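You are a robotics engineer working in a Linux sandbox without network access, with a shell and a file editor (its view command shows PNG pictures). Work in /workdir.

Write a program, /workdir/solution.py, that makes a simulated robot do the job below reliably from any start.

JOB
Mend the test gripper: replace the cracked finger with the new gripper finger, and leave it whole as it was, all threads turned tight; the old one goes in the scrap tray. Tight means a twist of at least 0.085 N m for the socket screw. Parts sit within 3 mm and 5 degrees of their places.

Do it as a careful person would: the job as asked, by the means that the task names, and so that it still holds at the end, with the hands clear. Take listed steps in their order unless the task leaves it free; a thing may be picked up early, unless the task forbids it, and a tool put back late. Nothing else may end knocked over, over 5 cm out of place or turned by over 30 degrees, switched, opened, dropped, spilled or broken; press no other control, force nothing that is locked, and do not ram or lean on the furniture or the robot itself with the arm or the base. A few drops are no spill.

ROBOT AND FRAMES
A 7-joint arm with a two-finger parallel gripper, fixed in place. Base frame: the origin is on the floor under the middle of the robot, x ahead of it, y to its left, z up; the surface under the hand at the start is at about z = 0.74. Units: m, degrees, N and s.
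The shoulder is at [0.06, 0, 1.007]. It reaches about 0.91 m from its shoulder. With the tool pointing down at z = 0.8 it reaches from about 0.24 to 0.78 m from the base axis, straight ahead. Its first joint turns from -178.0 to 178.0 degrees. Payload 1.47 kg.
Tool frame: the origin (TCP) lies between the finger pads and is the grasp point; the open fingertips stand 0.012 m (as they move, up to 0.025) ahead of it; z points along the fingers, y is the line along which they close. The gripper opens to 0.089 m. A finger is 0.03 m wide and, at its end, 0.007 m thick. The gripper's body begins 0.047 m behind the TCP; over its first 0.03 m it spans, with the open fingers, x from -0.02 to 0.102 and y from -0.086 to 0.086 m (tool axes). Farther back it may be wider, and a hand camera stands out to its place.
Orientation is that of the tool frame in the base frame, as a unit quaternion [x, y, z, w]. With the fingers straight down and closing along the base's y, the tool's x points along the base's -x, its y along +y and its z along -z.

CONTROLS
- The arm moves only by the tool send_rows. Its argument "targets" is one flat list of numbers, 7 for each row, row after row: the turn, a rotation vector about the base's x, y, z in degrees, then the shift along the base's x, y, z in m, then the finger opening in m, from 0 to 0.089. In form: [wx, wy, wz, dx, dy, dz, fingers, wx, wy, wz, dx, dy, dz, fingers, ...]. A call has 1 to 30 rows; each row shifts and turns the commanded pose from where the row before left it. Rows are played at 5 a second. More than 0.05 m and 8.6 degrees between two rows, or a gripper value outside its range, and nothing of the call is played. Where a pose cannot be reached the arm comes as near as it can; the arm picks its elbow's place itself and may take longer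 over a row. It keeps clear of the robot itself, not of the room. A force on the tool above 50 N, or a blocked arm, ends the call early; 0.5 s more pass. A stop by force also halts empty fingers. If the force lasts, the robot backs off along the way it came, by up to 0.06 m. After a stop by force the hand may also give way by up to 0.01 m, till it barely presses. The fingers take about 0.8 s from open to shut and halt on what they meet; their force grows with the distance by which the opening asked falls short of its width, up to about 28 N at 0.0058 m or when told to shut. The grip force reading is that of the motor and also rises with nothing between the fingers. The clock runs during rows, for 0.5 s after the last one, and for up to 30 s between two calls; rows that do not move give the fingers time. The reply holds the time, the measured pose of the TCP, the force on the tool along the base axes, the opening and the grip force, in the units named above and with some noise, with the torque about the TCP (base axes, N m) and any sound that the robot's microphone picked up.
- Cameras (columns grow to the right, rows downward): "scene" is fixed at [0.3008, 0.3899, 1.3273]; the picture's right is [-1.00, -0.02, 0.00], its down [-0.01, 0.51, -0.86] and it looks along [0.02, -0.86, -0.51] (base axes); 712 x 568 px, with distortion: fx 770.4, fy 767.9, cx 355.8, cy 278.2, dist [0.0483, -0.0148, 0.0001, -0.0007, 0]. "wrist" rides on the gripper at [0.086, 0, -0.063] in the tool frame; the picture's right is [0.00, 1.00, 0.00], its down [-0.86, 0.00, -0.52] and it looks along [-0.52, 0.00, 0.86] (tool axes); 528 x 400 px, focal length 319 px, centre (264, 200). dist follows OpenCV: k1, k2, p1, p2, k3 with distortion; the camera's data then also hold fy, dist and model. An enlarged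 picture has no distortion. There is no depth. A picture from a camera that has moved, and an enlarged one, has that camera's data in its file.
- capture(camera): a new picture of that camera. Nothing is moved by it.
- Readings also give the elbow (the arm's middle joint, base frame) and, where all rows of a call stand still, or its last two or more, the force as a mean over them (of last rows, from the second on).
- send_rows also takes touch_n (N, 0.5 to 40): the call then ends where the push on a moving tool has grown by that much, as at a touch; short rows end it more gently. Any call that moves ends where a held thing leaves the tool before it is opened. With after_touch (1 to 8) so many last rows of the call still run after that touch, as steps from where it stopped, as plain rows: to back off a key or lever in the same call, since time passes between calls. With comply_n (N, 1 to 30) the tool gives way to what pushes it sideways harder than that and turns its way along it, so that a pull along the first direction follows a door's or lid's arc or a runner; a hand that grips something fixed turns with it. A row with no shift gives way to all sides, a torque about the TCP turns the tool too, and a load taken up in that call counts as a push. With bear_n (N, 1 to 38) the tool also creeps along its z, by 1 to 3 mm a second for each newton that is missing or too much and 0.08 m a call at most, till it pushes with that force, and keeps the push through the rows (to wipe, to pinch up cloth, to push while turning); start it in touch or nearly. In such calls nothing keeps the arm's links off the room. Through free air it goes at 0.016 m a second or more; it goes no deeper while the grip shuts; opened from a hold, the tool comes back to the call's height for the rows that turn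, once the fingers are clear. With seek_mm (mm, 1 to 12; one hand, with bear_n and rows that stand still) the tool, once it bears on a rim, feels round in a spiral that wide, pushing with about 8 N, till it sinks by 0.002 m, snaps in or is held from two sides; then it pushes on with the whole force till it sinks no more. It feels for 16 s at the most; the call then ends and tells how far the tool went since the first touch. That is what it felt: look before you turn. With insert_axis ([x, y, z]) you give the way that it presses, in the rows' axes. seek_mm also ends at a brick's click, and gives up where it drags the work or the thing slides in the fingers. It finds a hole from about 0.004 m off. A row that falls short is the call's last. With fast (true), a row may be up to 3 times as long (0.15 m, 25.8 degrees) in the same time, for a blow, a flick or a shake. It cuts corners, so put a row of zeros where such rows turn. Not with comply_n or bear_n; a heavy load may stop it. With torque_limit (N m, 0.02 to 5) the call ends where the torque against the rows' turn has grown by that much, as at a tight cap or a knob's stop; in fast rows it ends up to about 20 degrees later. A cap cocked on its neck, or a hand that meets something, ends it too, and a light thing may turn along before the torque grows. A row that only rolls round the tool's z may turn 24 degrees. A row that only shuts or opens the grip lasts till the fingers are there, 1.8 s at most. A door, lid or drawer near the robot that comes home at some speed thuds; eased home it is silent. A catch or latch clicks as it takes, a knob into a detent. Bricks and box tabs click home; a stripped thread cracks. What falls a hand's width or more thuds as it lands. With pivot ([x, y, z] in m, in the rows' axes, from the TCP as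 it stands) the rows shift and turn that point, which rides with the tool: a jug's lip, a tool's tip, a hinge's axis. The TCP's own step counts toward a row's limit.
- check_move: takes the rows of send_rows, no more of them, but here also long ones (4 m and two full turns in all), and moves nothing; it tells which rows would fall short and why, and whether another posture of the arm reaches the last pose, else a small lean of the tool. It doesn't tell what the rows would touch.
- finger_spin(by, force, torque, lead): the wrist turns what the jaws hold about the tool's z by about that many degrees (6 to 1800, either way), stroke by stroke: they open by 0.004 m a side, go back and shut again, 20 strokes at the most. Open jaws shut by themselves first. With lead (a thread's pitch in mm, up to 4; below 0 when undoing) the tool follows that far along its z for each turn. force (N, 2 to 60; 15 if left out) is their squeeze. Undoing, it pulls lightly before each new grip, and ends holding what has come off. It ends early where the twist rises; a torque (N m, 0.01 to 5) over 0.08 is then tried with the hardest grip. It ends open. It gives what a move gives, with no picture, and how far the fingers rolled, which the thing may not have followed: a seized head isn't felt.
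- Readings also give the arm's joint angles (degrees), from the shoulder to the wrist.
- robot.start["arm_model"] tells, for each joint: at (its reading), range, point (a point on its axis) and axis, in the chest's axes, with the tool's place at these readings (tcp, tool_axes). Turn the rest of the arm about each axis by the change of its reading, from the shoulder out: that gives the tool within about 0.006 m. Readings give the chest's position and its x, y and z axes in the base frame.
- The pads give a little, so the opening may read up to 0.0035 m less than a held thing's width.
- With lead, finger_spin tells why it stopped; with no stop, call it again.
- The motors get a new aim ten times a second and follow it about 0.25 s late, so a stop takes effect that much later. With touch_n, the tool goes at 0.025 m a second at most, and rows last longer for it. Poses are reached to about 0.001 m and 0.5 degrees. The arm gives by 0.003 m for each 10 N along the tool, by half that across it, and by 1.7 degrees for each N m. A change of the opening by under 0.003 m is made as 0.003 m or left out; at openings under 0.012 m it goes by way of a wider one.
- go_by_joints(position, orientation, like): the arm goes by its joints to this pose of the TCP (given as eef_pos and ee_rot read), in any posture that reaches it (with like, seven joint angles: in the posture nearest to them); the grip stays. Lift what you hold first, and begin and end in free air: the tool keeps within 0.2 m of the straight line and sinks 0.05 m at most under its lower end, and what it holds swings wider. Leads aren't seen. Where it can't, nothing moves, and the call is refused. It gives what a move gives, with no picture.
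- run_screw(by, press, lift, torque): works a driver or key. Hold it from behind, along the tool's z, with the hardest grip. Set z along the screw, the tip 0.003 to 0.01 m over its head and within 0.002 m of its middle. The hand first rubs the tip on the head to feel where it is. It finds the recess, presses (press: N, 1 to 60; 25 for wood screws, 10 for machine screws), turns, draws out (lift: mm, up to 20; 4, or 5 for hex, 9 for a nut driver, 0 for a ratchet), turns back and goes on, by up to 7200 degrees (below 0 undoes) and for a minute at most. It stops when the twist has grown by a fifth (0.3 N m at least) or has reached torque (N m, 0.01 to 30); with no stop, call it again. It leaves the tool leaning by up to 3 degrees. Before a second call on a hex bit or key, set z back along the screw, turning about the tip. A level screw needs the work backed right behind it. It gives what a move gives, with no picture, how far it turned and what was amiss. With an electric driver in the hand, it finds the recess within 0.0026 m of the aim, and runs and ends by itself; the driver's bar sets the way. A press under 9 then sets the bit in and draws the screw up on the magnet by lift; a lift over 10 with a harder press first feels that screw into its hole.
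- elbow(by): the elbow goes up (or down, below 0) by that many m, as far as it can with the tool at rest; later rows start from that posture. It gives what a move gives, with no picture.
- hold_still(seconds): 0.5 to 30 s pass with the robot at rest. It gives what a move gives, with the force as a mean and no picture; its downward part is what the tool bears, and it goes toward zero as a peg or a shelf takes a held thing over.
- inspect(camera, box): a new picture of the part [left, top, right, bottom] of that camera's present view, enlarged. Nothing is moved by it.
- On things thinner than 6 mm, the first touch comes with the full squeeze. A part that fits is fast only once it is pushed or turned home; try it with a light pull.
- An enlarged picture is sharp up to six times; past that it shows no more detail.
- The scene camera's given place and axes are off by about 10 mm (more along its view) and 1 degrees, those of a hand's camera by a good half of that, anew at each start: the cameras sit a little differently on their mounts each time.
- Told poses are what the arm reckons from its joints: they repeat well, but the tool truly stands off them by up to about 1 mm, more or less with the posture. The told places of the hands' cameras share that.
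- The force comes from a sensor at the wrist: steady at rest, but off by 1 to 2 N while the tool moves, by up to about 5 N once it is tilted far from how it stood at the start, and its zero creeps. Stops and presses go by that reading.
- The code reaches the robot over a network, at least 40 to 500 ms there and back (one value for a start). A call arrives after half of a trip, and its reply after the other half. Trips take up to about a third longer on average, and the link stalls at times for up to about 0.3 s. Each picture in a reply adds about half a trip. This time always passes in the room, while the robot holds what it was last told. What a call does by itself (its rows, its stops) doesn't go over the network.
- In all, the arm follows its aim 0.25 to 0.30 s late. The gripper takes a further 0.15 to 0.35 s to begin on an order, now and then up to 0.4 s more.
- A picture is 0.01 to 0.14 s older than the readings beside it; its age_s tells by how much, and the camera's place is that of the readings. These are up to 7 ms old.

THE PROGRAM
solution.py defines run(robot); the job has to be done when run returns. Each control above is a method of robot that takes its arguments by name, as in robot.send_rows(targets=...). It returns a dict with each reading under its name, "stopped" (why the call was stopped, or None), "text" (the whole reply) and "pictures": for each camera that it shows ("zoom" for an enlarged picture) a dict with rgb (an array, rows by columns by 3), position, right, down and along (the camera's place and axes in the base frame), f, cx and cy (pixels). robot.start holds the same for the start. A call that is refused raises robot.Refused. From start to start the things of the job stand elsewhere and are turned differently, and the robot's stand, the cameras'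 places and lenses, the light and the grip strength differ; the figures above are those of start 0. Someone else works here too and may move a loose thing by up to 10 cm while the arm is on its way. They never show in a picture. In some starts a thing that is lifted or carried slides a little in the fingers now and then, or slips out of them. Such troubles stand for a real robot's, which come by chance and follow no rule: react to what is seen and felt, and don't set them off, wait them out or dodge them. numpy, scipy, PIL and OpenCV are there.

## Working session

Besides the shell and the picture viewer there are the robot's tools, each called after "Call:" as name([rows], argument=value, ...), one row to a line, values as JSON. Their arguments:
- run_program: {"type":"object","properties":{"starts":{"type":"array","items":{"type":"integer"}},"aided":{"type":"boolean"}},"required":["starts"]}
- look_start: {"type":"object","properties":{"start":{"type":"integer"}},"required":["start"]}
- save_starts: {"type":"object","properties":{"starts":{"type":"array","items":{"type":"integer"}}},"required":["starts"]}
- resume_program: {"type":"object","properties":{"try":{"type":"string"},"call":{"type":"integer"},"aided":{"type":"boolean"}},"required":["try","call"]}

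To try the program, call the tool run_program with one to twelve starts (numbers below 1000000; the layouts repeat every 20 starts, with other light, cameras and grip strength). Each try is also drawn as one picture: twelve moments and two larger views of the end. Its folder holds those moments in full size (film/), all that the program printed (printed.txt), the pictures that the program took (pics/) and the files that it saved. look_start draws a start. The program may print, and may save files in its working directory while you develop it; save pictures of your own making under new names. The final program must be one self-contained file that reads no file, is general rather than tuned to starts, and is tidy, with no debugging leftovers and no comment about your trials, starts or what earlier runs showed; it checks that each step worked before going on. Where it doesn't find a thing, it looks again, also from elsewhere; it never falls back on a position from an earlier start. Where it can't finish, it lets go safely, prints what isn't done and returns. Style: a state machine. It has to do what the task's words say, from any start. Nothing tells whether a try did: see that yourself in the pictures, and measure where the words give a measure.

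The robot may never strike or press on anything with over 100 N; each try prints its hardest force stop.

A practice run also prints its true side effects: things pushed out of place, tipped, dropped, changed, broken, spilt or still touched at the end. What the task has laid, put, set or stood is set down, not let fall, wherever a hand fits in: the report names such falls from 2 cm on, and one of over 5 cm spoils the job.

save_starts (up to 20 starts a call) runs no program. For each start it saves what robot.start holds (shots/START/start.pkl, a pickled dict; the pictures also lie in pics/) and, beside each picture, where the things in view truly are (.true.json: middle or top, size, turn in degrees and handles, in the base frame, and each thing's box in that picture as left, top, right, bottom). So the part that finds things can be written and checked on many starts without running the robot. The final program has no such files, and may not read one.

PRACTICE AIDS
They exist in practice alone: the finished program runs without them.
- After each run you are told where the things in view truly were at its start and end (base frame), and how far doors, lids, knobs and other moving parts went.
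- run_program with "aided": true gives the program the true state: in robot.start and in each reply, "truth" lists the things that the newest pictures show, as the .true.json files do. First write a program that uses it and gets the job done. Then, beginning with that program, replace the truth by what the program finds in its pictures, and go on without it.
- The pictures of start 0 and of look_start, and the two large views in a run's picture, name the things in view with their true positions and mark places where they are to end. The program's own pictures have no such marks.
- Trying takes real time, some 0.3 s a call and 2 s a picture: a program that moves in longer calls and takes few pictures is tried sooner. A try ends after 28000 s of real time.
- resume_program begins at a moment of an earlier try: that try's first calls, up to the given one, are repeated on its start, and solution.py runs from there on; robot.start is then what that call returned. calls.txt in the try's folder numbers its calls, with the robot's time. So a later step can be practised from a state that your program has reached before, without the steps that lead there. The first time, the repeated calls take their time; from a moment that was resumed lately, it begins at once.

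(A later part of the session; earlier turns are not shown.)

```bash
cd /workdir; ls -la . src dev runs | head -120
```

```text
.:
total 76
drwxr-xr-x  9 agent agent  4096 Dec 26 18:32 .
drwxr-xr-x 22 root  root   4096 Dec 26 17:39 ..
drwxr-xr-x  2 agent agent  4096 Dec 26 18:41 __pycache__
drwxr-xr-x  2 agent agent  4096 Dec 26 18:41 dev
drwxr-xr-x  2 agent agent  4096 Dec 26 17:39 pics
drwxr-xr-x 38 agent agent  4096 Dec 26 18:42 runs
drwxr-xr-x 22 agent agent  4096 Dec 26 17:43 shots
-rw-r--r--  1 agent agent 28928 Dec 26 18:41 solution.py
drwxr-xr-x  2 agent agent  4096 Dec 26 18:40 src
drwxr-xr-x  3 agent agent  4096 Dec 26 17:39 start0

dev:
total 15236
drwxr-xr-x 2 agent agent    4096 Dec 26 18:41 .
drwxr-xr-x 9 agent agent    4096 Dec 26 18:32 ..
-rw-r--r-- 1 agent agent    2999 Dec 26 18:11 base.py
-rw-r--r-- 1 agent agent     168 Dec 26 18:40 bx.sh
-rw-r--r-- 1 agent agent    1602 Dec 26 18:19 cals.pkl
-rw-r--r-- 1 agent agent    1653 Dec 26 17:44 ex1.py
-rw-r--r-- 1 agent agent    1274 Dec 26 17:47 ex2.py
-rw-r--r-- 1 agent agent     600 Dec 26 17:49 ex3.py
-rw-r--r-- 1 agent agent    1566 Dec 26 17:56 ex4.py
-rw-r--r-- 1 agent agent    3098 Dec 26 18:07 ex5.py
-rw-r--r-- 1 agent agent    2038 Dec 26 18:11 ex6.py
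-rw-r--r-- 1 agent agent    3554 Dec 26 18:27 ex7.py
-rw-r--r-- 1 agent agent    1839 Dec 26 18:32 ex8.py
-rw-r--r-- 1 agent agent    4755 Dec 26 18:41 ex9.py
-rw-r--r-- 1 agent agent    3543 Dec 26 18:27 exlib.py
-rw-r--r-- 1 agent agent    4907 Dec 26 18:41 exs.py
-rw-r--r-- 1 agent agent     236 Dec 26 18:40 head.py
-rw-r--r-- 1 agent agent    1003 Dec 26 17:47 lay.py
-rw-r--r-- 1 agent agent    1356 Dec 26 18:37 lg.py
-rw-r--r-- 1 agent agent 2133544 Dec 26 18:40 m.png
-rw-r--r-- 1 agent agent 1036576 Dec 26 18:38 m1.png
-rw-r--r-- 1 agent agent     549 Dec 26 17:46 mont.py
-rw-r--r-- 1 agent agent    1126 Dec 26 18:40 off.py
-rw-r--r-- 1 agent agent     357 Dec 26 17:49 pk.py
-rw-r--r-- 1 agent agent 2630202 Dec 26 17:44 sc0.png
-rw-r--r-- 1 agent agent 2592186 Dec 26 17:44 sc1.png
-rw-r--r-- 1 agent agent 2651678 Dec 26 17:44 sc2.png
-rw-r--r-- 1 agent agent  810936 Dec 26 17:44 sc3.png
-rw-r--r-- 1 agent agent     334 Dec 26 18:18 t1.py
-rw-r--r-- 1 agent agent     600 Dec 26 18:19 t2.py
-rw-r--r-- 1 agent agent     502 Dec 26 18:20 t3.py
-rw-r--r-- 1 agent agent    1637 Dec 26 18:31 t4.py
-rw-r--r-- 1 agent agent    1316 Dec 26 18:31 t5.py
-rw-r--r-- 1 agent agent     903 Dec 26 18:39 t6.py
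-rw-r--r-- 1 agent agent    1408 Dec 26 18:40 t7.py
-rw-r--r-- 1 agent agent    1498 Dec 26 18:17 tr.py
-rw-r--r-- 1 agent agent    4113 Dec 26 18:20 vis.py
-rw-r--r-- 1 agent agent 3593839 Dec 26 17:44 wr.png

runs:
total 152
drwxr-xr-x 38 agent agent 4096 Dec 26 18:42 .
drwxr-xr-x  9 agent agent 4096 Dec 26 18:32 ..
drwxr-xr-x  4 agent agent 4096 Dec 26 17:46 002_start17
drwxr-xr-x  4 agent agent 4096 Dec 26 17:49 003_start17
drwxr-xr-x  4 agent agent 4096 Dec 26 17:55 004_start17
drwxr-xr-x  4 agent agent 4096 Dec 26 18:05 005_start17
drwxr-xr-x  4 agent agent 4096 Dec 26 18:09 006_start1
drwxr-xr-x  4 agent agent 4096 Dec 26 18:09 006_start12
drwxr-xr-x  4 agent agent 4096 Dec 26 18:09 006_start4
drwxr-xr-x  4 agent agent 4096 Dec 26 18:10 006_start8
drwxr-xr-x  4 agent agent 4096 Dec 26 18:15 007_start17
drwxr-xr-x  4 agent agent 4096 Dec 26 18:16 007_start23
drwxr-xr-x  4 agent agent 4096 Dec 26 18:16 007_start26
drwxr-xr-x  4 agent agent 4096 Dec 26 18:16 007_start29
drwxr-xr-x  4 agent agent 4096 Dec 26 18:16 007_start30
drwxr-xr-x  4 agent agent 4096 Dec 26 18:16 007_start33
drwxr-xr-x  4 agent agent 4096 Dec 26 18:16 007_start35
drwxr-xr-x  4 agent agent 4096 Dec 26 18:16 007_start36
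drwxr-xr-x  4 agent agent 4096 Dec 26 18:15 007_start39
drwxr-xr-x  4 agent agent 4096 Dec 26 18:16 007_start4
drwxr-xr-x  4 agent agent 4096 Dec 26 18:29 008_start0
drwxr-xr-x  4 agent agent 4096 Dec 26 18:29 008_start13
drwxr-xr-x  4 agent agent 4096 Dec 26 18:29 008_start16
drwxr-xr-x  4 agent agent 4096 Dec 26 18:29 008_start18
drwxr-xr-x  4 agent agent 4096 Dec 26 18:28 008_start2
drwxr-xr-x  4 agent agent 4096 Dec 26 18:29 008_start8
drwxr-xr-x  4 agent agent 4096 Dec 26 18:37 009_start0
drwxr-xr-x  4 agent agent 4096 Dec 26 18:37 009_start13
drwxr-xr-x  4 agent agent 4096 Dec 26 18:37 009_start16
drwxr-xr-x  4 agent agent 4096 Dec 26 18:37 009_start18
drwxr-xr-x  4 agent agent 4096 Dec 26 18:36 009_start2
drwxr-xr-x  4 agent agent 4096 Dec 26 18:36 009_start8
drwxr-xr-x  4 agent agent 4096 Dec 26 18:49 010_start0
drwxr-xr-x  4 agent agent 4096 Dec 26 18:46 010_start13
drwxr-xr-x  4 agent agent 4096 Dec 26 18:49 010_start16
drwxr-xr-x  4 agent agent 4096 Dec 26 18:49 010_start17
drwxr-xr-x  4 agent agent 4096 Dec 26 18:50 010_start3
drwxr-xr-x  4 agent agent 4096 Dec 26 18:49 010_start8

src:
total 28
drwxr-xr-x 2 agent agent 4096 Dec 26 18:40 .
drwxr-xr-x 9 agent agent 4096 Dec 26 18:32 ..
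-rw-r--r-- 1 agent agent 4021 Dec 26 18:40 b_base.py
-rw-r--r-- 1 agent agent 3595 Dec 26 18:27 c_cal.py
-rw-r--r-- 1 agent agent 6384 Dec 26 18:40 d_fit.py
-rw-r--r-- 1 agent agent 1487 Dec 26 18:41 e_shapes.py
```

```bash
cd /workdir; cat dev/head.py src/b_base.py src/c_cal.py
```

```text
import numpy as np, cv2
from scipy.optimize import least_squares
from scipy.spatial import ConvexHull
from scipy.spatial.transform import Rotation
PATCH_STEP=0.0003
KEY_LENGTH=0.093; SCREW_LENGTH=0.021; TANG=0.010; HOLES=(-0.013,0.013)

# ---------------------------------------------------------------- geometry

UP = np.array([0.0, 0.0, 1.0])


def unit(v):
    return np.asarray(v, float) / np.linalg.norm(v)


def turn(axis, degrees):
    """Rotation matrix about an axis."""
    return Rotation.from_rotvec(unit(axis) * degrees, degrees=True).as_matrix()


def turn_between(start, end):
    """Rotation vector, in degrees, from one orientation to another."""
    return Rotation.from_matrix(end @ start.T).as_rotvec(degrees=True)


def heading(v):
    return float(np.degrees(np.arctan2(v[1], v[0])))


def wrap(degrees, period=360.0):
    return (degrees + period / 2) % period - period / 2


def tool_down(yaw, pitch=0.0):
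    """Fingers down, tool x heading along yaw; a pitch above 0 swings the fingers towards that heading."""
    return turn(UP, yaw) @ np.diag([1.0, -1.0, -1.0]) @ turn([0, 1, 0], pitch)


class Pose:
    """A place p and an orientation R; called with points of its own frame, it gives them in the outer one."""

    def __init__(self, p, R):
        self.p, self.R = np.array(p, float), np.array(R, float)

    @classmethod
    def flat(cls, p, yaw):
        return cls(p, turn(UP, yaw))

    def __call__(self, *points):
        return np.asarray(points if len(points) == 3 else points[0], float) @ self.R.T + self.p

    def __mul__(self, inner):
        return Pose(self(inner.p), self.R @ inner.R)

    def inverse(self):
        return Pose(-self.p @ self.R, self.R.T)

    def local(self, points):
        return (np.asarray(points, float) - self.p) @ self.R

    def shifted(self, by):
        return Pose(self.p + by, self.R)

    def nudged(self, six):
        """Turned (radians) and shifted in its own axes."""
        return self * Pose(six[3:6], Rotation.from_rotvec(six[:3]).as_matrix())

    @property
    def yaw(self):
        return heading(self.R[:, 0])


class View:
    """A picture with its camera."""

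    def __init__(self, picture, mount_error=np.zeros(6)):
        self.rgb = np.ascontiguousarray(picture["rgb"]).astype(np.float32)
        self.f = float(picture["f"])
        self.centre = np.array([picture["cx"], picture["cy"]], float)
        axes = np.column_stack([picture["right"], picture["down"], picture["along"]])
        self.told = Pose(picture["position"], Rotation.from_matrix(axes).as_matrix())
        self.pose = self.told.nudged(mount_error)
        self.hand = []

    def project(self, points):
        q = self.pose.local(points)
        return q[..., :2] / np.maximum(q[..., 2:], 1e-3) * self.f + self.centre

    def ray(self, pixels):
        q = (np.asarray(pixels, float) - self.centre) / self.f
        return np.concatenate([q, np.ones(q.shape[:-1] + (1,))], -1) @ self.pose.R.T

    def on_level(self, pixels, z):
        ray = self.ray(pixels)
        return self.pose.p + ray * (z - self.pose.p[2]) / ray[..., 2:]

    def shows(self, points):
        """Which points lie in the picture, and not behind the hand."""
        pixels = self.project(points)
        inside = np.all((pixels > 3) & (pixels < np.array(self.rgb.shape[1::-1]) - 4), axis=-1)
        for part in self.hand:
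            inside &= ~part.hides(points, self.pose.p)
        return inside

    def sample(self, points, image=None):
        return sample(self.rgb if image is None else image, self.project(points))


def sample(image, pixels):
    """Values of an image at a two-dimensional array of pixels."""
    pixels = pixels.astype(np.float32)
    return cv2.remap(image, pixels[..., 0], pixels[..., 1], cv2.INTER_LINEAR, borderMode=cv2.BORDER_CONSTANT)


def level_grid(frame, half, step):
    """Points on a frame's xy plane, laid out as a picture: columns along its x, rows along its y."""
    x, y = (np.arange(-round(h / step), round(h / step) + 1) * step for h in half)
    return frame(np.stack(np.broadcast_arrays(x[None, :], y[:, None], 0.0), -1))


def grey(rgb):
    return rgb @ np.float32([0.3, 0.5, 0.2])


def blur(image, sigma):
    return cv2.GaussianBlur(image, (0, 0), sigma)

# ---------------------------------------------------------------- the hand camera's mount

def lettering_patch(view, frame, half):
    grid = level_grid(frame, half, PATCH_STEP)
    return blur(grey(view.sample(grid)), 1.5), grid


def fit_mount(views, guess):
    """Finds the hand camera's mounting error from several views of the lettering on the gripper's body.

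    Gives the error, the lettering's frame and the worst misfit in m.
    """
    error, frame = np.zeros(6), guess
    marks = np.array([[x, y, 0.0] for x in (-0.003, 0.003) for y in (-0.025, 0.025)])
    for _ in range(3):
        for view in views:
            view.pose = view.told.nudged(error)
        patch, grid = lettering_patch(views[0], frame, (0.022, 0.046))
        ink = cv2.boxFilter(np.clip(patch - blur(patch, 8), 0, None), -1, (26, 190))[110:-110, 40:-40]
        frame = Pose(grid[110:-110, 40:-40].reshape(-1, 3)[ink.argmax()], frame.R)
        template, _ = lettering_patch(views[0], frame, (0.008, 0.034))
        in_template = marks[:, :2] / PATCH_STEP + (np.array(template.shape[::-1]) - 1) / 2
        seen = []
        for view in views:
            patch, grid = lettering_patch(view, frame, (0.024, 0.050))
            corner = cv2.minMaxLoc(cv2.matchTemplate(patch, template, cv2.TM_CCOEFF_NORMED))[3]
            warp = np.float32([[1, 0, corner[0]], [0, 1, corner[1]]])
            try:
                likeness, warp = cv2.findTransformECC(template, patch, warp, cv2.MOTION_AFFINE, (3, 60, 1e-6), None, 1)
            except cv2.error:
                continue
            if likeness > 0.8:
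                found = (in_template @ warp[:, :2].T + warp[:, 2]) * PATCH_STEP
                seen.append((view, view.project(grid[0, 0] + found @ frame.R[:, :2].T)))

        def misfit(x):
            spots = []
            for view, pixels in seen:
                view.pose = view.told.nudged(x[:6])
                spots.append(view.on_level(pixels, x[6])[:, :2])
            spread = np.array(spots) - np.mean(spots, 0)
            return np.r_[spread.ravel(), 0.3 * (x[6] - guess.p[2]), 0.003 * x[:6]] * 1000

        solved = least_squares(misfit, np.r_[error, frame.p[2]], x_scale=1e-3)
        error = solved.x[:6]
        frame = Pose([*frame.p[:2], solved.x[6]], frame.R)
    worst = np.abs(misfit(solved.x)[:-7]).max() / 1000 if len(seen) >= len(views) - 1 else 1.0
    return error, frame, worst


def circle_scores(patch, radius):
    """For each pixel, how much of a circular edge of that radius (pixels) lies round it."""
    gx, gy = (cv2.Sobel(blur(patch, 1.2), cv2.CV_32F, *d) for d in ((1, 0), (0, 1)))
    size = np.hypot(gx, gy) + 1e-6
    weight = size / (size + np.percentile(size, 85))
    n = int(radius + 4)
    x, y = np.meshgrid(*[np.arange(-n, n + 1.0)] * 2)
    r = np.hypot(x, y) + 1e-6
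    ring = np.exp(-0.5 * (r - radius) ** 2)
    ring /= ring.sum()
    return sum(cv2.filter2D(g / size * weight, -1, np.float32(ring * c / r)) for g, c in ((gx, x), (gy, y)))


def find_circle(view, guess, radius, reach):
    """A dark level disc near the guess: its middle, and how clear it is (0 to 1)."""
    step = radius / 25
    grid = level_grid(Pose(guess, np.eye(3)), [radius * 1.3 + reach] * 2, step)
    score = circle_scores(np.log(grey(view.sample(grid)) + 20), 25)
    score[np.linalg.norm(grid - guess, axis=-1) > reach] = 0
    best = score.max()
    near = np.clip(score - 0.9 * best, 0, None)
    near[np.linalg.norm(grid - grid.reshape(-1, 3)[score.argmax()], axis=-1) > 4 * step] = 0
    return np.tensordot(near, grid, 2) / (near.sum() + 1e-12), float(best)
```

```bash
cd /workdir; cat src/d_fit.py src/e_shapes.py
```

```text
# ---------------------------------------------------------------- fitting shapes to pictures

def box(x, y, z):
    return np.array([[a, b, c] for a in x for b in y for c in z], float)


def prism(radius, z, sides=24, at=(0.0, 0.0), start=0.0):
    angles = np.radians(start + np.arange(sides) * 360.0 / sides)
    return np.array([[at[0] + radius * np.cos(a), at[1] + radius * np.sin(a), c] for c in z for a in angles])


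def rounded_box(half, radius, z):
    angles = np.radians([0, 45, 90])
    corner = np.array([[np.cos(a) * np.cos(b), np.sin(a) * np.cos(b), np.sin(b)] for a in angles for b in angles])
    corner = np.array(half) - radius + radius * corner
    return np.concatenate([corner * signs for signs in box((-1, 1), (-1, 1), (-1, 1))]) + [0, 0, z]


def cue(rgb, look):
    """A measure that is high on things of that look."""
    r, g, b = np.moveaxis(np.log(rgb + 12), -1, 0)
    if look == "metal":
        return np.stack([2 * (r - g), b - g, (r + g + b) / 6], -1)
    return {"red": r - g, "blue": b - r, "pale": (r + g + b) / 6 + r - g}.get(look, -(r + g + b) / 3)


class Part:
    """A convex piece of a thing. Its outline is looked for if it has a look; unless flat, it hides what is behind."""

    def __init__(self, look, corners):
        self.look, self.corners = look, np.array(corners, float)
        self.walls = None
        if np.linalg.matrix_rank(self.corners - self.corners[0], 1e-6) == 3:
            self.walls = np.unique(ConvexHull(self.corners).equations.round(6), axis=0)

    def hides(self, points, eye):
        start = points @ self.walls[:, :3].T + self.walls[:, 3] + 0.0002
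        rate = (eye - points) @ self.walls[:, :3].T
        crossing = -start / np.where(np.abs(rate) < 1e-9, 1e-9, rate)
        return np.where(rate <= -1e-9, crossing, 0).max(1) < np.where(rate > -1e-9, crossing, 1).min(1)


def outline(view, pose, parts, spacing=4.0):
    """Points along a shape's outline in a view: for each part its look, its points and their outward normals."""
    eye, found = pose.local(view.pose.p), []
    for part in parts:
        if part.look is None:
            continue
        pixels = view.project(pose(part.corners)).astype(np.float32)
        order = cv2.convexHull(pixels, returnPoints=False).ravel()
        corners, sides = part.corners[order], np.roll(pixels[order], -1, 0) - pixels[order]
        lengths = np.linalg.norm(sides, axis=1) + 1e-6
        ends = np.cumsum(lengths)
        along = np.arange(spacing / 2, ends[-1], max(spacing, ends[-1] / 250))
        i = np.searchsorted(ends, along)
        share = (1 - (ends[i] - along) / lengths[i])[:, None]
        points = corners[i] * (1 - share) + np.roll(corners, -1, 0)[i] * share
        normals = np.column_stack([sides[i, 1], -sides[i, 0]]) / lengths[i, None]
        keep = view.shows(pose(points))
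        for other in parts:
            if other is not part and other.walls is not None and len(points):
                keep &= ~other.hides(points, eye)
        if keep.any():
            found.append((part.look, points[keep], normals[keep]))
    return found


def find_edges(view, look, pixels, normals, reach):
    """Looks for an edge along each normal; gives how far out it lies (pixels) and how strong it is."""
    offsets = np.arange(-round(2 * reach) - 6, round(2 * reach) + 7) / 2
    tangents = normals[:, ::-1] * [1, -1]
    profile = sum(sample(view.rgb, (pixels + t * tangents)[:, None] + offsets[:, None] * normals[:, None])
                  for t in (-2, -1, 0, 1, 2)) / 5
    measure = cue(profile, look)
    drop = (measure[:, :-6] + measure[:, 1:-5] - measure[:, 5:-1] - measure[:, 6:]) / 2
    drop = np.linalg.norm(drop, axis=-1) if drop.ndim == 3 else drop
    offsets = offsets[3:-3]
    summit = (drop >= np.roll(drop, 1, 1)) & (drop >= np.roll(drop, -1, 1)) & (np.abs(offsets) <= reach)
    best = (drop * summit * np.exp(-0.5 * (offsets / reach) ** 2)).argmax(1)
    rows = np.arange(len(best))
    steep = np.linalg.norm(profile[:, 5:-1] - profile[:, 1:-5], axis=-1) * (np.abs(offsets - offsets[best, None]) < 2)
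    steep = np.clip(steep - 0.6 * steep.max(1, keepdims=True), 0, None) + 1e-9
    return steep @ offsets / steep.sum(1), (drop * summit)[rows, best]


def fit_shape(views, parts, place, count, reach, prior=None):
    """Moves a shape onto the edges that the views show.

    place(x) gives its pose for `count` numbers that start at 0, and prior(x) may add misfits in m. The edges are
    looked for within `reach` (m) at first. Gives the pose and the share of the outline that lies on edges.
    """
    x = np.zeros(count)
    spans = [reach, reach]
    while spans[-1] > 0.0008:
        spans.append(spans[-1] * 0.6)
    for span in spans:
        pose, seen = place(x), []
        for view in views:
            for look, points, normals in outline(view, pose, parts):
                pixel = np.median(view.pose.local(pose(points))[:, 2]) / view.f
                at = view.project(pose(points))
                out, strength = find_edges(view, look, at, normals, max(2.0, span / pixel))
                weight = np.clip(strength / 0.08 - 0.3, 0, 1)
                seen.append((view, points, normals, (at * normals).sum(1) + out, weight, pixel))
        if not seen:
            return pose, 0.0

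        def misfit(x):
            pose = place(x)
            return np.concatenate([((view.project(pose(points)) * normals).sum(1) - edge) * pixel
                                   for view, points, normals, edge, _, pixel in seen])

        def slopes(function):
            return np.column_stack([(function(x + d) - function(x)) / 1e-5 for d in np.eye(count) * 1e-5])

        weight = np.concatenate([s[4] for s in seen])
        off, slope = misfit(x), slopes(misfit)
        extra, extra_slope = (prior(x), slopes(prior)) if prior else (np.zeros(0), np.zeros((0, count)))
        change = np.zeros(count)
        for _ in range(6):
            w = weight / (1 + ((off + slope @ change) / (span / 4)) ** 2)
            normal = slope.T @ (slope * w[:, None]) + extra_slope.T @ extra_slope + 1e-5 * np.eye(count)
            change = -np.linalg.solve(normal, slope.T @ (w * off) + extra_slope.T @ extra)
        x = x + change
    limit = np.concatenate([np.full(len(s[1]), max(0.0004, 1.2 * s[5])) for s in seen])
    return place(x), float(np.mean((np.abs(misfit(x)) < limit) & (weight > 0.3)))

# ---------------------------------------------------------------- the things' shapes

def key_shape(length=KEY_LENGTH):
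    """The T-handled key: origin in the handle's middle, x along the handle, the shaft along -z."""
    shaft = np.r_[prism(0.00289, (0, 0.0006 - length), 6, start=30), prism(0.0023, [-length], 6, start=30)]
    neck = np.r_[prism(0.007, [-0.008], 12), prism(0.0045, [-0.021], 12)]
    return [Part("red", rounded_box((0.028, 0.008, 0.009), 0.004, 0)), Part("dark", shaft), Part(None, neck)]


def screw_shape(at=(0.0, 0.0), top=0.0):
    """A screw: origin on top of its head."""
    return [Part("dark", prism(0.005, (top, top - 0.006), at=at)),
            Part("dark", prism(0.003, (top - 0.005, top - SCREW_LENGTH), at=at))]


def finger_shape(pad_look="blue", holes=True):
    """A gripper finger: origin on its foot between the holes, x towards the tang's end, the pad on the +y side."""
    plan = [(-0.027, -0.0098), (-0.040, -0.0098), (-0.0993, 0.0045), (-0.0993, 0.0098), (-0.027, 0.0098)]
    parts = [Part(None, box((-0.027, 0.025), (-0.01, 0.01), (0, TANG))),
             Part(None, [(x, y, z) for x, y in plan for z in (0, 0.02)]),
             Part("metal", box((-0.027, 0.0248), (-0.0098, 0.0098), [TANG])),
             Part("metal", [(x, y, 0.02) for x, y in plan]),
             Part(pad_look, box((-0.098, -0.060), (0.0098, 0.0148), (0.001, 0.019)))]
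    return parts + [Part("hole", prism(0.0034, [TANG], at=(x, 0))) for x in HOLES if holes]
```

```bash
cd /workdir; cat dev/exlib.py dev/exs.py dev/ex9.py dev/bx.sh
```

```text
import pickle, json, time
class Logged:
    def __init__(s,robot):
        s._r=robot; s.start=robot.start; s.Refused=robot.Refused; s.f=open('log.jsonl','w'); s.tag=''; s.k=0; s.T={}; s.see(robot.start)
    def see(s,r):
        T={}
        for t in r.get('truth',[]) or []: T.setdefault(t['name'],[]).append(t)
        s.T.update(T)
    def __getattr__(s,name):
        fn=getattr(s._r,name)
        def call(**k):
            r=fn(**k); s.k+=1; s.see(r)
            d={a:b for a,b in r.items() if a not in('pictures',)}
            s.f.write(json.dumps({'n':s.k,'tag':s.tag,'call':name,'args':k,'reply':d},default=lambda x:np.asarray(x).tolist())+'\n'); s.f.flush()
            return r
        return call
class XArm:
    def __init__(s,robot):
        s.r=robot; s.gap=float(min(0.089,robot.start['finger_gap'])); s.take(robot.start,True); s.cal=np.zeros(6); s.mount=None
    def take(s,r,reset=False):
        s.last=r; s.pose=Pose(r['eef_pos'],Rotation.from_quat(r['ee_rot']).as_matrix())
        if reset or r['stopped'] or np.linalg.norm(s.aim.p-s.pose.p)>0.003: s.aim=s.pose
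        else: s.aim=Pose((s.aim.p+s.pose.p)/2,Rotation.from_rotvec(turn_between(s.aim.R,s.pose.R)/2,degrees=True).as_matrix()@s.aim.R)
        return r
    def rows(s,rows,**k):
        r=s.r.send_rows(targets=[float(v) for x in rows for v in x],**k)
        for x in rows: s.aim=Pose(s.aim.p+x[3:6],Rotation.from_rotvec(x[:3],degrees=True).as_matrix()@s.aim.R)
        return s.take(r,any(o in k for o in('bear_n','comply_n','pivot')))
    def move(s,p=None,R=None,gap=None,step=0.04,turn=8.0,**k):
        p=s.aim.p if p is None else np.array(p,float); R=s.aim.R if R is None else R
        if gap is not None: s.gap=gap
        d=p-s.aim.p; w=turn_between(s.aim.R,R)
        n=int(max(1,np.ceil(np.linalg.norm(d)/step),np.ceil(np.linalg.norm(w)/turn)))
        rows=[[*(w/n),*(d/n),s.gap]]*n
        for i in range(0,n,30):
            s.rows(rows[i:i+30],**k)
            if s.last['stopped']: break
        return s.last
    def grip(s,gap): s.gap=gap; return s.rows([[0,0,0,0,0,0,gap]])
    def roll(s,deg,per=24,dz=0,**k):
        n=int(np.ceil(abs(deg)/per)); z=s.aim.R[:,2]
        return s.rows([[*(z*deg/n),0,0,dz/n,s.gap]]*n,**k)
    def jump(s,p,yaw,pitch=0):
        q1=np.degrees(np.arctan2(p[1],p[0]-0.06))
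        s.take(s.r.go_by_joints(position=[float(x) for x in p],orientation=[float(x) for x in Rotation.from_matrix(tool_down(yaw,pitch)).as_quat()],like=[float(q1),0.0,0.0,105.0,0.0,75.0,float(wrap(q1-yaw))]),True)
    def shot(s,name,at=None,size=None,cam='wrist'):
        if at is None: r=s.r.capture(camera=cam)
        else:
            v=View(s.r.start['pictures'][cam],s.cal if cam=='wrist' else np.zeros(6))
            if cam=='wrist':
                st=s.r.start; v.pose=s.pose*Pose(st['eef_pos'],Rotation.from_quat(st['ee_rot']).as_matrix()).inverse()*v.pose
            H,W=v.rgb.shape[:2]; c=v.project(at); w=np.clip(size/v.pose.local(at)[2]*v.f,W/6,W); h=w*H/W
            l=np.clip(c[0]-w/2,0,W-w); t=np.clip(c[1]-h/2,0,H-h)
            r=s.r.inspect(camera=cam,box=[int(l),int(t),int(l+w),int(t+h)])
        p=list(r['pictures'].values())[0]
        pickle.dump({'pictures':r['pictures'],'truth':r.get('truth'),'tool':(s.pose.p,s.pose.R),'gap':s.last['finger_gap'],'cal':s.cal},open(name+'.pkl','wb'))
        return View(p,s.cal if cam=='wrist' else np.zeros(6))
def true_fixture(T):
    cf=T['cracked finger'][0]; yaw=cf['yaw']+90; f=Pose.flat([*cf['centre'][:2],0],yaw)
    return Pose.flat(f(0.037,-0.003,0),yaw)
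KL=0.093; FLIP=Pose([0,0,0],np.diag([1,-1,-1.]))
def radial(p): return heading(np.array(p[:2])-[0.06,0])
def put(a,target,local,yaw,pitch=0,**k):
    R=tool_down(yaw,pitch); p=target-R@np.array(local,float)
    d=wrap(yaw-radial(p))-wrap(a.pose.yaw-radial(a.pose.p))
    if abs(d)>150: a.move((p+a.pose.p)/2,tool_down(a.pose.yaw+d/2),**k)
    return a.move(p,R,**k)
def startup(robot):
    a=XArm(robot); F=true_fixture(robot.T); uy=F.yaw
    a.move(F(-0.05,0,1.08)); a.jump(F(-0.03,0,1.08),uy)
    a.move(F(-0.02,-0.04,1.05),tool_down(uy,28)); a.shot('survey')
    L=F(0.052,0.034,0.792); V=[]; Z=[]; ra=radial(L)
    for i,(loc,dy,pit) in enumerate([((0.04,0,0.12),0,10),((0.0,0,0.11),85,25),((0,0,0.10),85,0),((0.0,0,0.05),0,0),((0.0,0,0.09),-85,0),((0.04,0.02,0.11),-85,25)]):
        put(a,L,loc,ra+dy,pit); V.append(a.shot(f'cal{i}'))
    a.cal,Lf,worst=fit_mount(V,Pose(L,F.R))
    print('cal',np.round(a.cal*1000,1),'z',round(Lf.p[2],4),'worst',round(worst*1000,2))
    C=F(0,0,0.784)
    for i,dy in enumerate((-90,0)):
        put(a,C,(0.02,0,0.08),uy+dy); Z.append(a.shot(f'scr{i}',C,0.06))
    heads=screw_shape((-0.013,0))[:1]+screw_shape((0.013,0))[:1]; G=Pose(C,F.R)
    G,q=fit_shape(Z,heads,lambda x:G.nudged([0,0,x[0],x[1],x[2],x[3]]),4,0.003)
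    print('heads',np.round(F.local(G.p)*1000,2),round(G.yaw-uy,2),round(q,2))
    a.ztop=G.p[2]
    return a,Pose(G.p*[1,1,0],F.R)
def key_in_hand(a,name,I):
    W=[a.shot(name),a.shot(name+'z',a.pose(I(0,0,-KL+0.006)),0.05)]; G=a.pose*I
    Q,q=fit_shape(W,key_shape(),G.nudged,6,0.006,lambda x:np.array([x[0]*0.3,x[2]*0.1,x[4]*1]))
    return a.pose.inverse()*Q,a.pose.local(W[0].pose.p),q
def fetch_key(a,robot,uy,n=''):
    k=robot.T['hex key'][0]; ky=uy+wrap(k['yaw']+90-uy,180); K=np.array(k['handles'][0]); V=[]
    a.move(a.pose.p*[1,1,0]+[0,0,0.91],gap=0.045)
    for i,(loc,dy,pit) in enumerate([((0,0,0.07),55,0),((0,0,0.06),0,0)]):
        put(a,K,loc,ky+dy,pit); k=robot.T['hex key'][0]; K=np.array(k['handles'][0]); V.append(a.shot(f'kz{i}{n}',K-[0,0,0.03],0.13))
    ky=uy+wrap(k['yaw']+90-uy,180)
    P,q=fit_shape(V,key_shape(0.06),Pose.flat(K,ky).nudged,6,0.004); G=P*FLIP
    a.move(G(0,0,-0.03),G.R); a.move(G.p,step=0.015); a.grip(0); I=a.pose.inverse()*P; a.hole=P(0,0,-0.067); a.ky=ky
    a.move(G.p+[0,0,0.03],step=0.012); a.move(G.p+[0,0,0.06],tool_down(ky))
    return I
def return_key(a,robot,F,J):
    a.move(a.pose.p+[0,0,0.025]); put(a,F(-0.03,-0.075,0.805),J(0,0,-KL),F.yaw,step=0.025); J,C,q=key_in_hand(a,'k8',J); tip=J(0,0,-KL)
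    put(a,a.hole*[1,1,0]+[0,0,0.80],tip,a.ky,step=0.025); put(a,a.hole*[1,1,0]+[0,0,0.777],tip,a.ky)
    a.move(a.aim.p-[0,0,0.035],step=0.005,touch_n=4); z=a.pose(tip)[2]
    if z>0.76: a.rows([[0,0,0,0,0,0,0]]*2,bear_n=6,seek_mm=3); a.move(a.pose.p-[0,0,0.03],step=0.005,touch_n=4)
    print('return',round(z,4),round(a.pose(tip)[2],4)); a.grip(0.04); a.move(a.pose.p+[0,0,0.06])
def drive(a,robot,F,J,C,u,sign,top,n,strokes=6):
    S=F(u,0,top); tip=J(0,0,-KL); ra=radial(S); y0=ra-sign*155; tp=lambda:np.round((a.pose(tip)-S)@F.R*1000,1)
    put(a,S+[0,0,0.015],tip,ra,step=0.025); a.roll(sign*155); put(a,S+F.R@[0,0.0025,0.005],tip,y0)
    a.move(a.aim.p-[0,0,0.014],step=0.002,touch_n=3); zt=a.pose.p[2]-top; t2=C+(tip-C)*(zt-C[2])/(tip-C)[2]; print('touch',np.round(tip*1000,1),np.round(t2*1000,1))
    if sign>0: tip=t2
    put(a,S*[1,1,0]+[0,0,a.pose(tip)[2]+0.002],tip,y0); out=''
    for s in range(strokes):
        robot.tag=f'{n}s{s}'; d=(S-a.aim(tip))*[1,1,0]; z=a.aim.R[:,2]; y=a.pose.yaw; t=a.last['t']
        a.rows([[0,0,0,*d,0],[0,0,0,0,0,0,0]]+[[*(-sign*z*310/13),0,0,0,0]]*13,bear_n=4,torque_limit=0.25 if sign>0 else 0.1)
        sc=min(robot.T['socket screw'],key=lambda t:np.linalg.norm(np.array(t['centre'])-S))
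        out+=f" [{tp()[2]} T{a.last['wrist_torque'][2]} y{sc['yaw']:.0f} z{sc['centre'][2]*1000:.0f} t{sc['tilt']}]"
        if a.last['stopped']: out+=' STOP '+a.last['stopped'][:60]; break
        if s==strokes-1: break
        a.rows([[0,0,0,0,0,0.0065,0],[0,0,0,0,0,0,0]]+[[*(sign*z*310/13),0,0,0,0]]*13)
    print(n,out,round(a.last['t']-t,1)); a.shot(n,S,0.05)
    if sign<0 and a.last['stopped']:
        tq=[a.last['wrist_torque'][2]]
        for i in range(6):
            if abs(tq[-1])>0.3 or abs(wrap(a.pose.yaw-ra))>165: break
            a.roll(4); tq.append(a.last['wrist_torque'][2])
        print('tq',tq,[l for l in a.last['text'].split('\n') if 'heard' in l]); a.roll(-8)
    a.move(a.pose.p+[0,0,0.012]); a.roll(wrap(a.pose.yaw-ra))
    return Pose(J.p+tip-J(0,0,-KL),J.R)
def true_finger(robot,name='gripper finger'):
    t=robot.T[name][0]; P=Pose.flat([*t['centre'][:2],0.74],t['yaw']+90); return Pose(P(0.037,-0.003,0),P.R)
def see_finger(a,robot,n,parts):
    P=true_finger(robot); v=a.shot(n,P(-0.03,0,0.01),0.17); P=true_finger(robot)
    return fit_shape([v],parts,lambda x:P.nudged([0,0,x[0],x[1],x[2],0]),3,0.003)
def run(robot):
    robot=Logged(robot); a,F=startup(robot); uy=F.yaw
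    J=fetch_key(a,robot,uy)
    put(a,F(-0.03,-0.075,0.805),J(0,0,-KL),uy,step=0.025); J,C,q=key_in_hand(a,'k7',J)
    for u,n in((-0.013,'u0'),(0.013,'u1')): J=drive(a,robot,F,J,C,u,1,0.784,n)
    robot.tag='return'; return_key(a,robot,F,J)
    for i,(u,x) in enumerate(((-0.013,-0.003),(0.013,0.002))):
        robot.tag=f'pick{i}'
        put(a,F(u,0,0.7792+0.10),(x,0,0.025),uy,gap=0.02); put(a,F(u,0,0.7792+0.025),(x,0,0.025),uy); a.shot(f'p{i}',F(u,0,0.785),0.06)
        put(a,F(u,0,0.7792),(x,0,0.025),uy,step=0.005,touch_n=4); st=a.last['stopped']; a.grip(0); top=a.pose.local(F(u,0,0.788)); g=a.last['finger_gap']
        a.move(a.aim.p+[0,0,0.014],step=0.005,touch_n=6); st2=a.last['stopped']; a.move(a.aim.p+[0,0,0.012])
        print('pick',np.round(top*1000,1),st and st[:30],g,st2 and st2[:40],a.last['finger_gap'])
        if a.last['finger_gap']<0.005: return
        robot.tag=f'ins{i}'; tip=top*[1,0,1]+[0,0,0.021]
        P=true_finger(robot); put(a,P(u,0,0.055),tip,P.yaw,step=0.03); put(a,P(u-0.02,0,0.025),tip,P.yaw); a.shot(f'h{i}',a.pose(tip),0.04)
        a.shot(f'hw{i}'); P=true_finger(robot); v=a.shot(f'f{i}',P(0,0,0.01),0.09)
        P,q=fit_shape([v],[p for p in finger_shape() if p.look!='blue' and p.corners[:,2].max()<0.015],lambda x:P.nudged([0,0,x[0],x[1],x[2],0]),3,0.002)
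        put(a,P(u,0,0.013),tip,P.yaw); a.move(a.aim.p-[0,0,0.014],step=0.002,touch_n=3); e=np.round(P.local(a.pose(tip))*1000,1); t=a.last['t']
        if e[2]>6: a.rows([[0,0,0,0,0,0,0]]*2,bear_n=4,seek_mm=2); print('  seek',round(a.last['t']-t,1),a.last['text'].split('\n')[-1][-60:])
        a.shot(f'i{i}',P(u,0,0.01),0.05); print('ins',round(q,2),e,np.round(P.local(a.pose(tip))*1000,1))
        a.grip(0.02); a.move(a.pose.p+[0,0,0.04]); a.shot(f'j{i}',P(0,0,0.01),0.09); a.move(a.pose.p+[0,0,0.06])
    robot.tag='old'; gl=np.array([-0.034,0,0.0035]); O=Pose(F(0,0,0.768),F.R)
    put(a,O(gl)+[0,0,0.08],(0,0,0.025),uy,gap=0.034); put(a,O(-0.041,0,0.03),(0,0,0.025),uy); put(a,O(-0.041,0,0.004),(0,0,0.025),uy,step=0.005,touch_n=5); a.grip(0); I=a.pose.inverse()*O
    a.move(a.aim.p+[0,0,0.012],step=0.004,touch_n=8); print('old',a.last['finger_gap'],a.last['stopped']); a.move(a.aim.p+[0,0,0.025])
    put(a,F(0.016,0.202,0.805),I.p,uy,step=0.03); put(a,F(0.016,0.202,0.754),I.p,uy,step=0.02); a.move(a.aim.p-[0,0,0.014],step=0.003,touch_n=4); a.grip(0.034); a.move(a.pose.p+[0,0,0.08])
    Z=[]
    for i,dy in enumerate((-90,0)):
        put(a,F(0,0,0.768),(0.03,0,0.09),uy+dy,gap=0.089); Z.append(a.shot(f'ch{i}',F(0,0,0.768),0.09))
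    a.shot('chs',F(0,0,0.768),0.12,'scene')
    robot.tag='new'; P=true_finger(robot); a.move(a.pose.p*[1,1,0]+[0,0,0.90]); put(a,P(-0.04,0,0.11),(0,0,0.025),P.yaw,gap=0.036); put(a,P(-0.04,0,0.06),(0,0,0.025),P.yaw)
    parts=finger_shape(holes=False)+[Part(None,p.corners) for x in HOLES for p in screw_shape((x,0),0.021)]
    P,q=see_finger(a,robot,'n0',parts); put(a,P(-0.041,0,0.004),(0,0,0.025),P.yaw,step=0.02); a.grip(0); I=a.pose.inverse()*P; a.shot('n1')
    a.move(a.aim.p+[0,0,0.06],step=0.02); put(a,F(-0.01,-0.06,0.805),I.p,uy,step=0.03); v=a.shot('n2',a.pose(I(0,0,0.01)),0.09); G=a.pose*I
    G2,q=fit_shape([v],[p for p in parts if p.look!='blue' and (p.look is None or p.corners[:,2].max()<0.015)],lambda x:G.nudged([0,0,x[0],x[1],x[2],0]),3,0.002); print('inhand',np.round(G.local(G2.p)*1000,1),round(wrap(G2.yaw-G.yaw),1),round(q,2)); I=a.pose.inverse()*G2
    def hold(p,**k): T=Pose(F(*p),F.R)*I.inverse(); return a.move(T.p,T.R,**k)
    w=lambda:np.round(O.local(a.pose(I.p))*1000,1)
    hold((-0.001,0,0.80)); hold((-0.001,0,0.781)); a.shot('n3',F(0,0,0.78),0.09); hold((-0.001,0,0.764),step=0.002,touch_n=3); print('fit',w(),a.last['ft_force']); a.shot('n4',F(0,0,0.78),0.09)
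    if w()[2]>2:
        uu,vv=F.R[:,0],F.R[:,1]
        a.rows([[0,0,0,*(vv*k*0.0005),0] for k in(1,1,-1,-1,-1,-1,1,1)],bear_n=3); print('wiggle',w(),a.last['ft_force'])
    a.move(a.pose.p+F.R[:,0]*0.004,step=0.001,touch_n=3); print('stop',w(),a.last['ft_force']); a.shot('n5',F(0,0,0.78),0.09)
    a.grip(0.034); a.move(a.pose.p+[0,0,0.05]); a.shot('n6',F(0,0,0.78),0.09)
    robot.tag='key2'; J=fetch_key(a,robot,uy,'b')
    put(a,F(-0.03,-0.075,0.808),J(0,0,-KL),uy,step=0.025); J,C,q=key_in_hand(a,'k9',J)
    for u,n in((-0.013,'t0'),(0.013,'t1')): J=drive(a,robot,F,J,C,u,-1,0.788,n,8)
    robot.tag='return'; return_key(a,robot,F,J)
    sy=heading(np.array(robot.start['pictures']['scene']['along']))
    for i,(dy,g) in enumerate(((0,0.02),(90,0.02),(0,0.089))):
        y=radial(F.p)+wrap(sy+dy-radial(F.p),180); put(a,F(-0.03,0.03,0.88),(0,0,0),y,gap=g); a.grip(g); a.shot(f'g{i}',a.pose(0.02,0,-0.06),0.32,'scene')
cd /workdir; cat dev/head.py src/b_base.py src/c_cal.py src/d_fit.py src/e_shapes.py dev/exlib.py dev/exs.py dev/$1.py > solution.py; python3 -m py_compile solution.py
```

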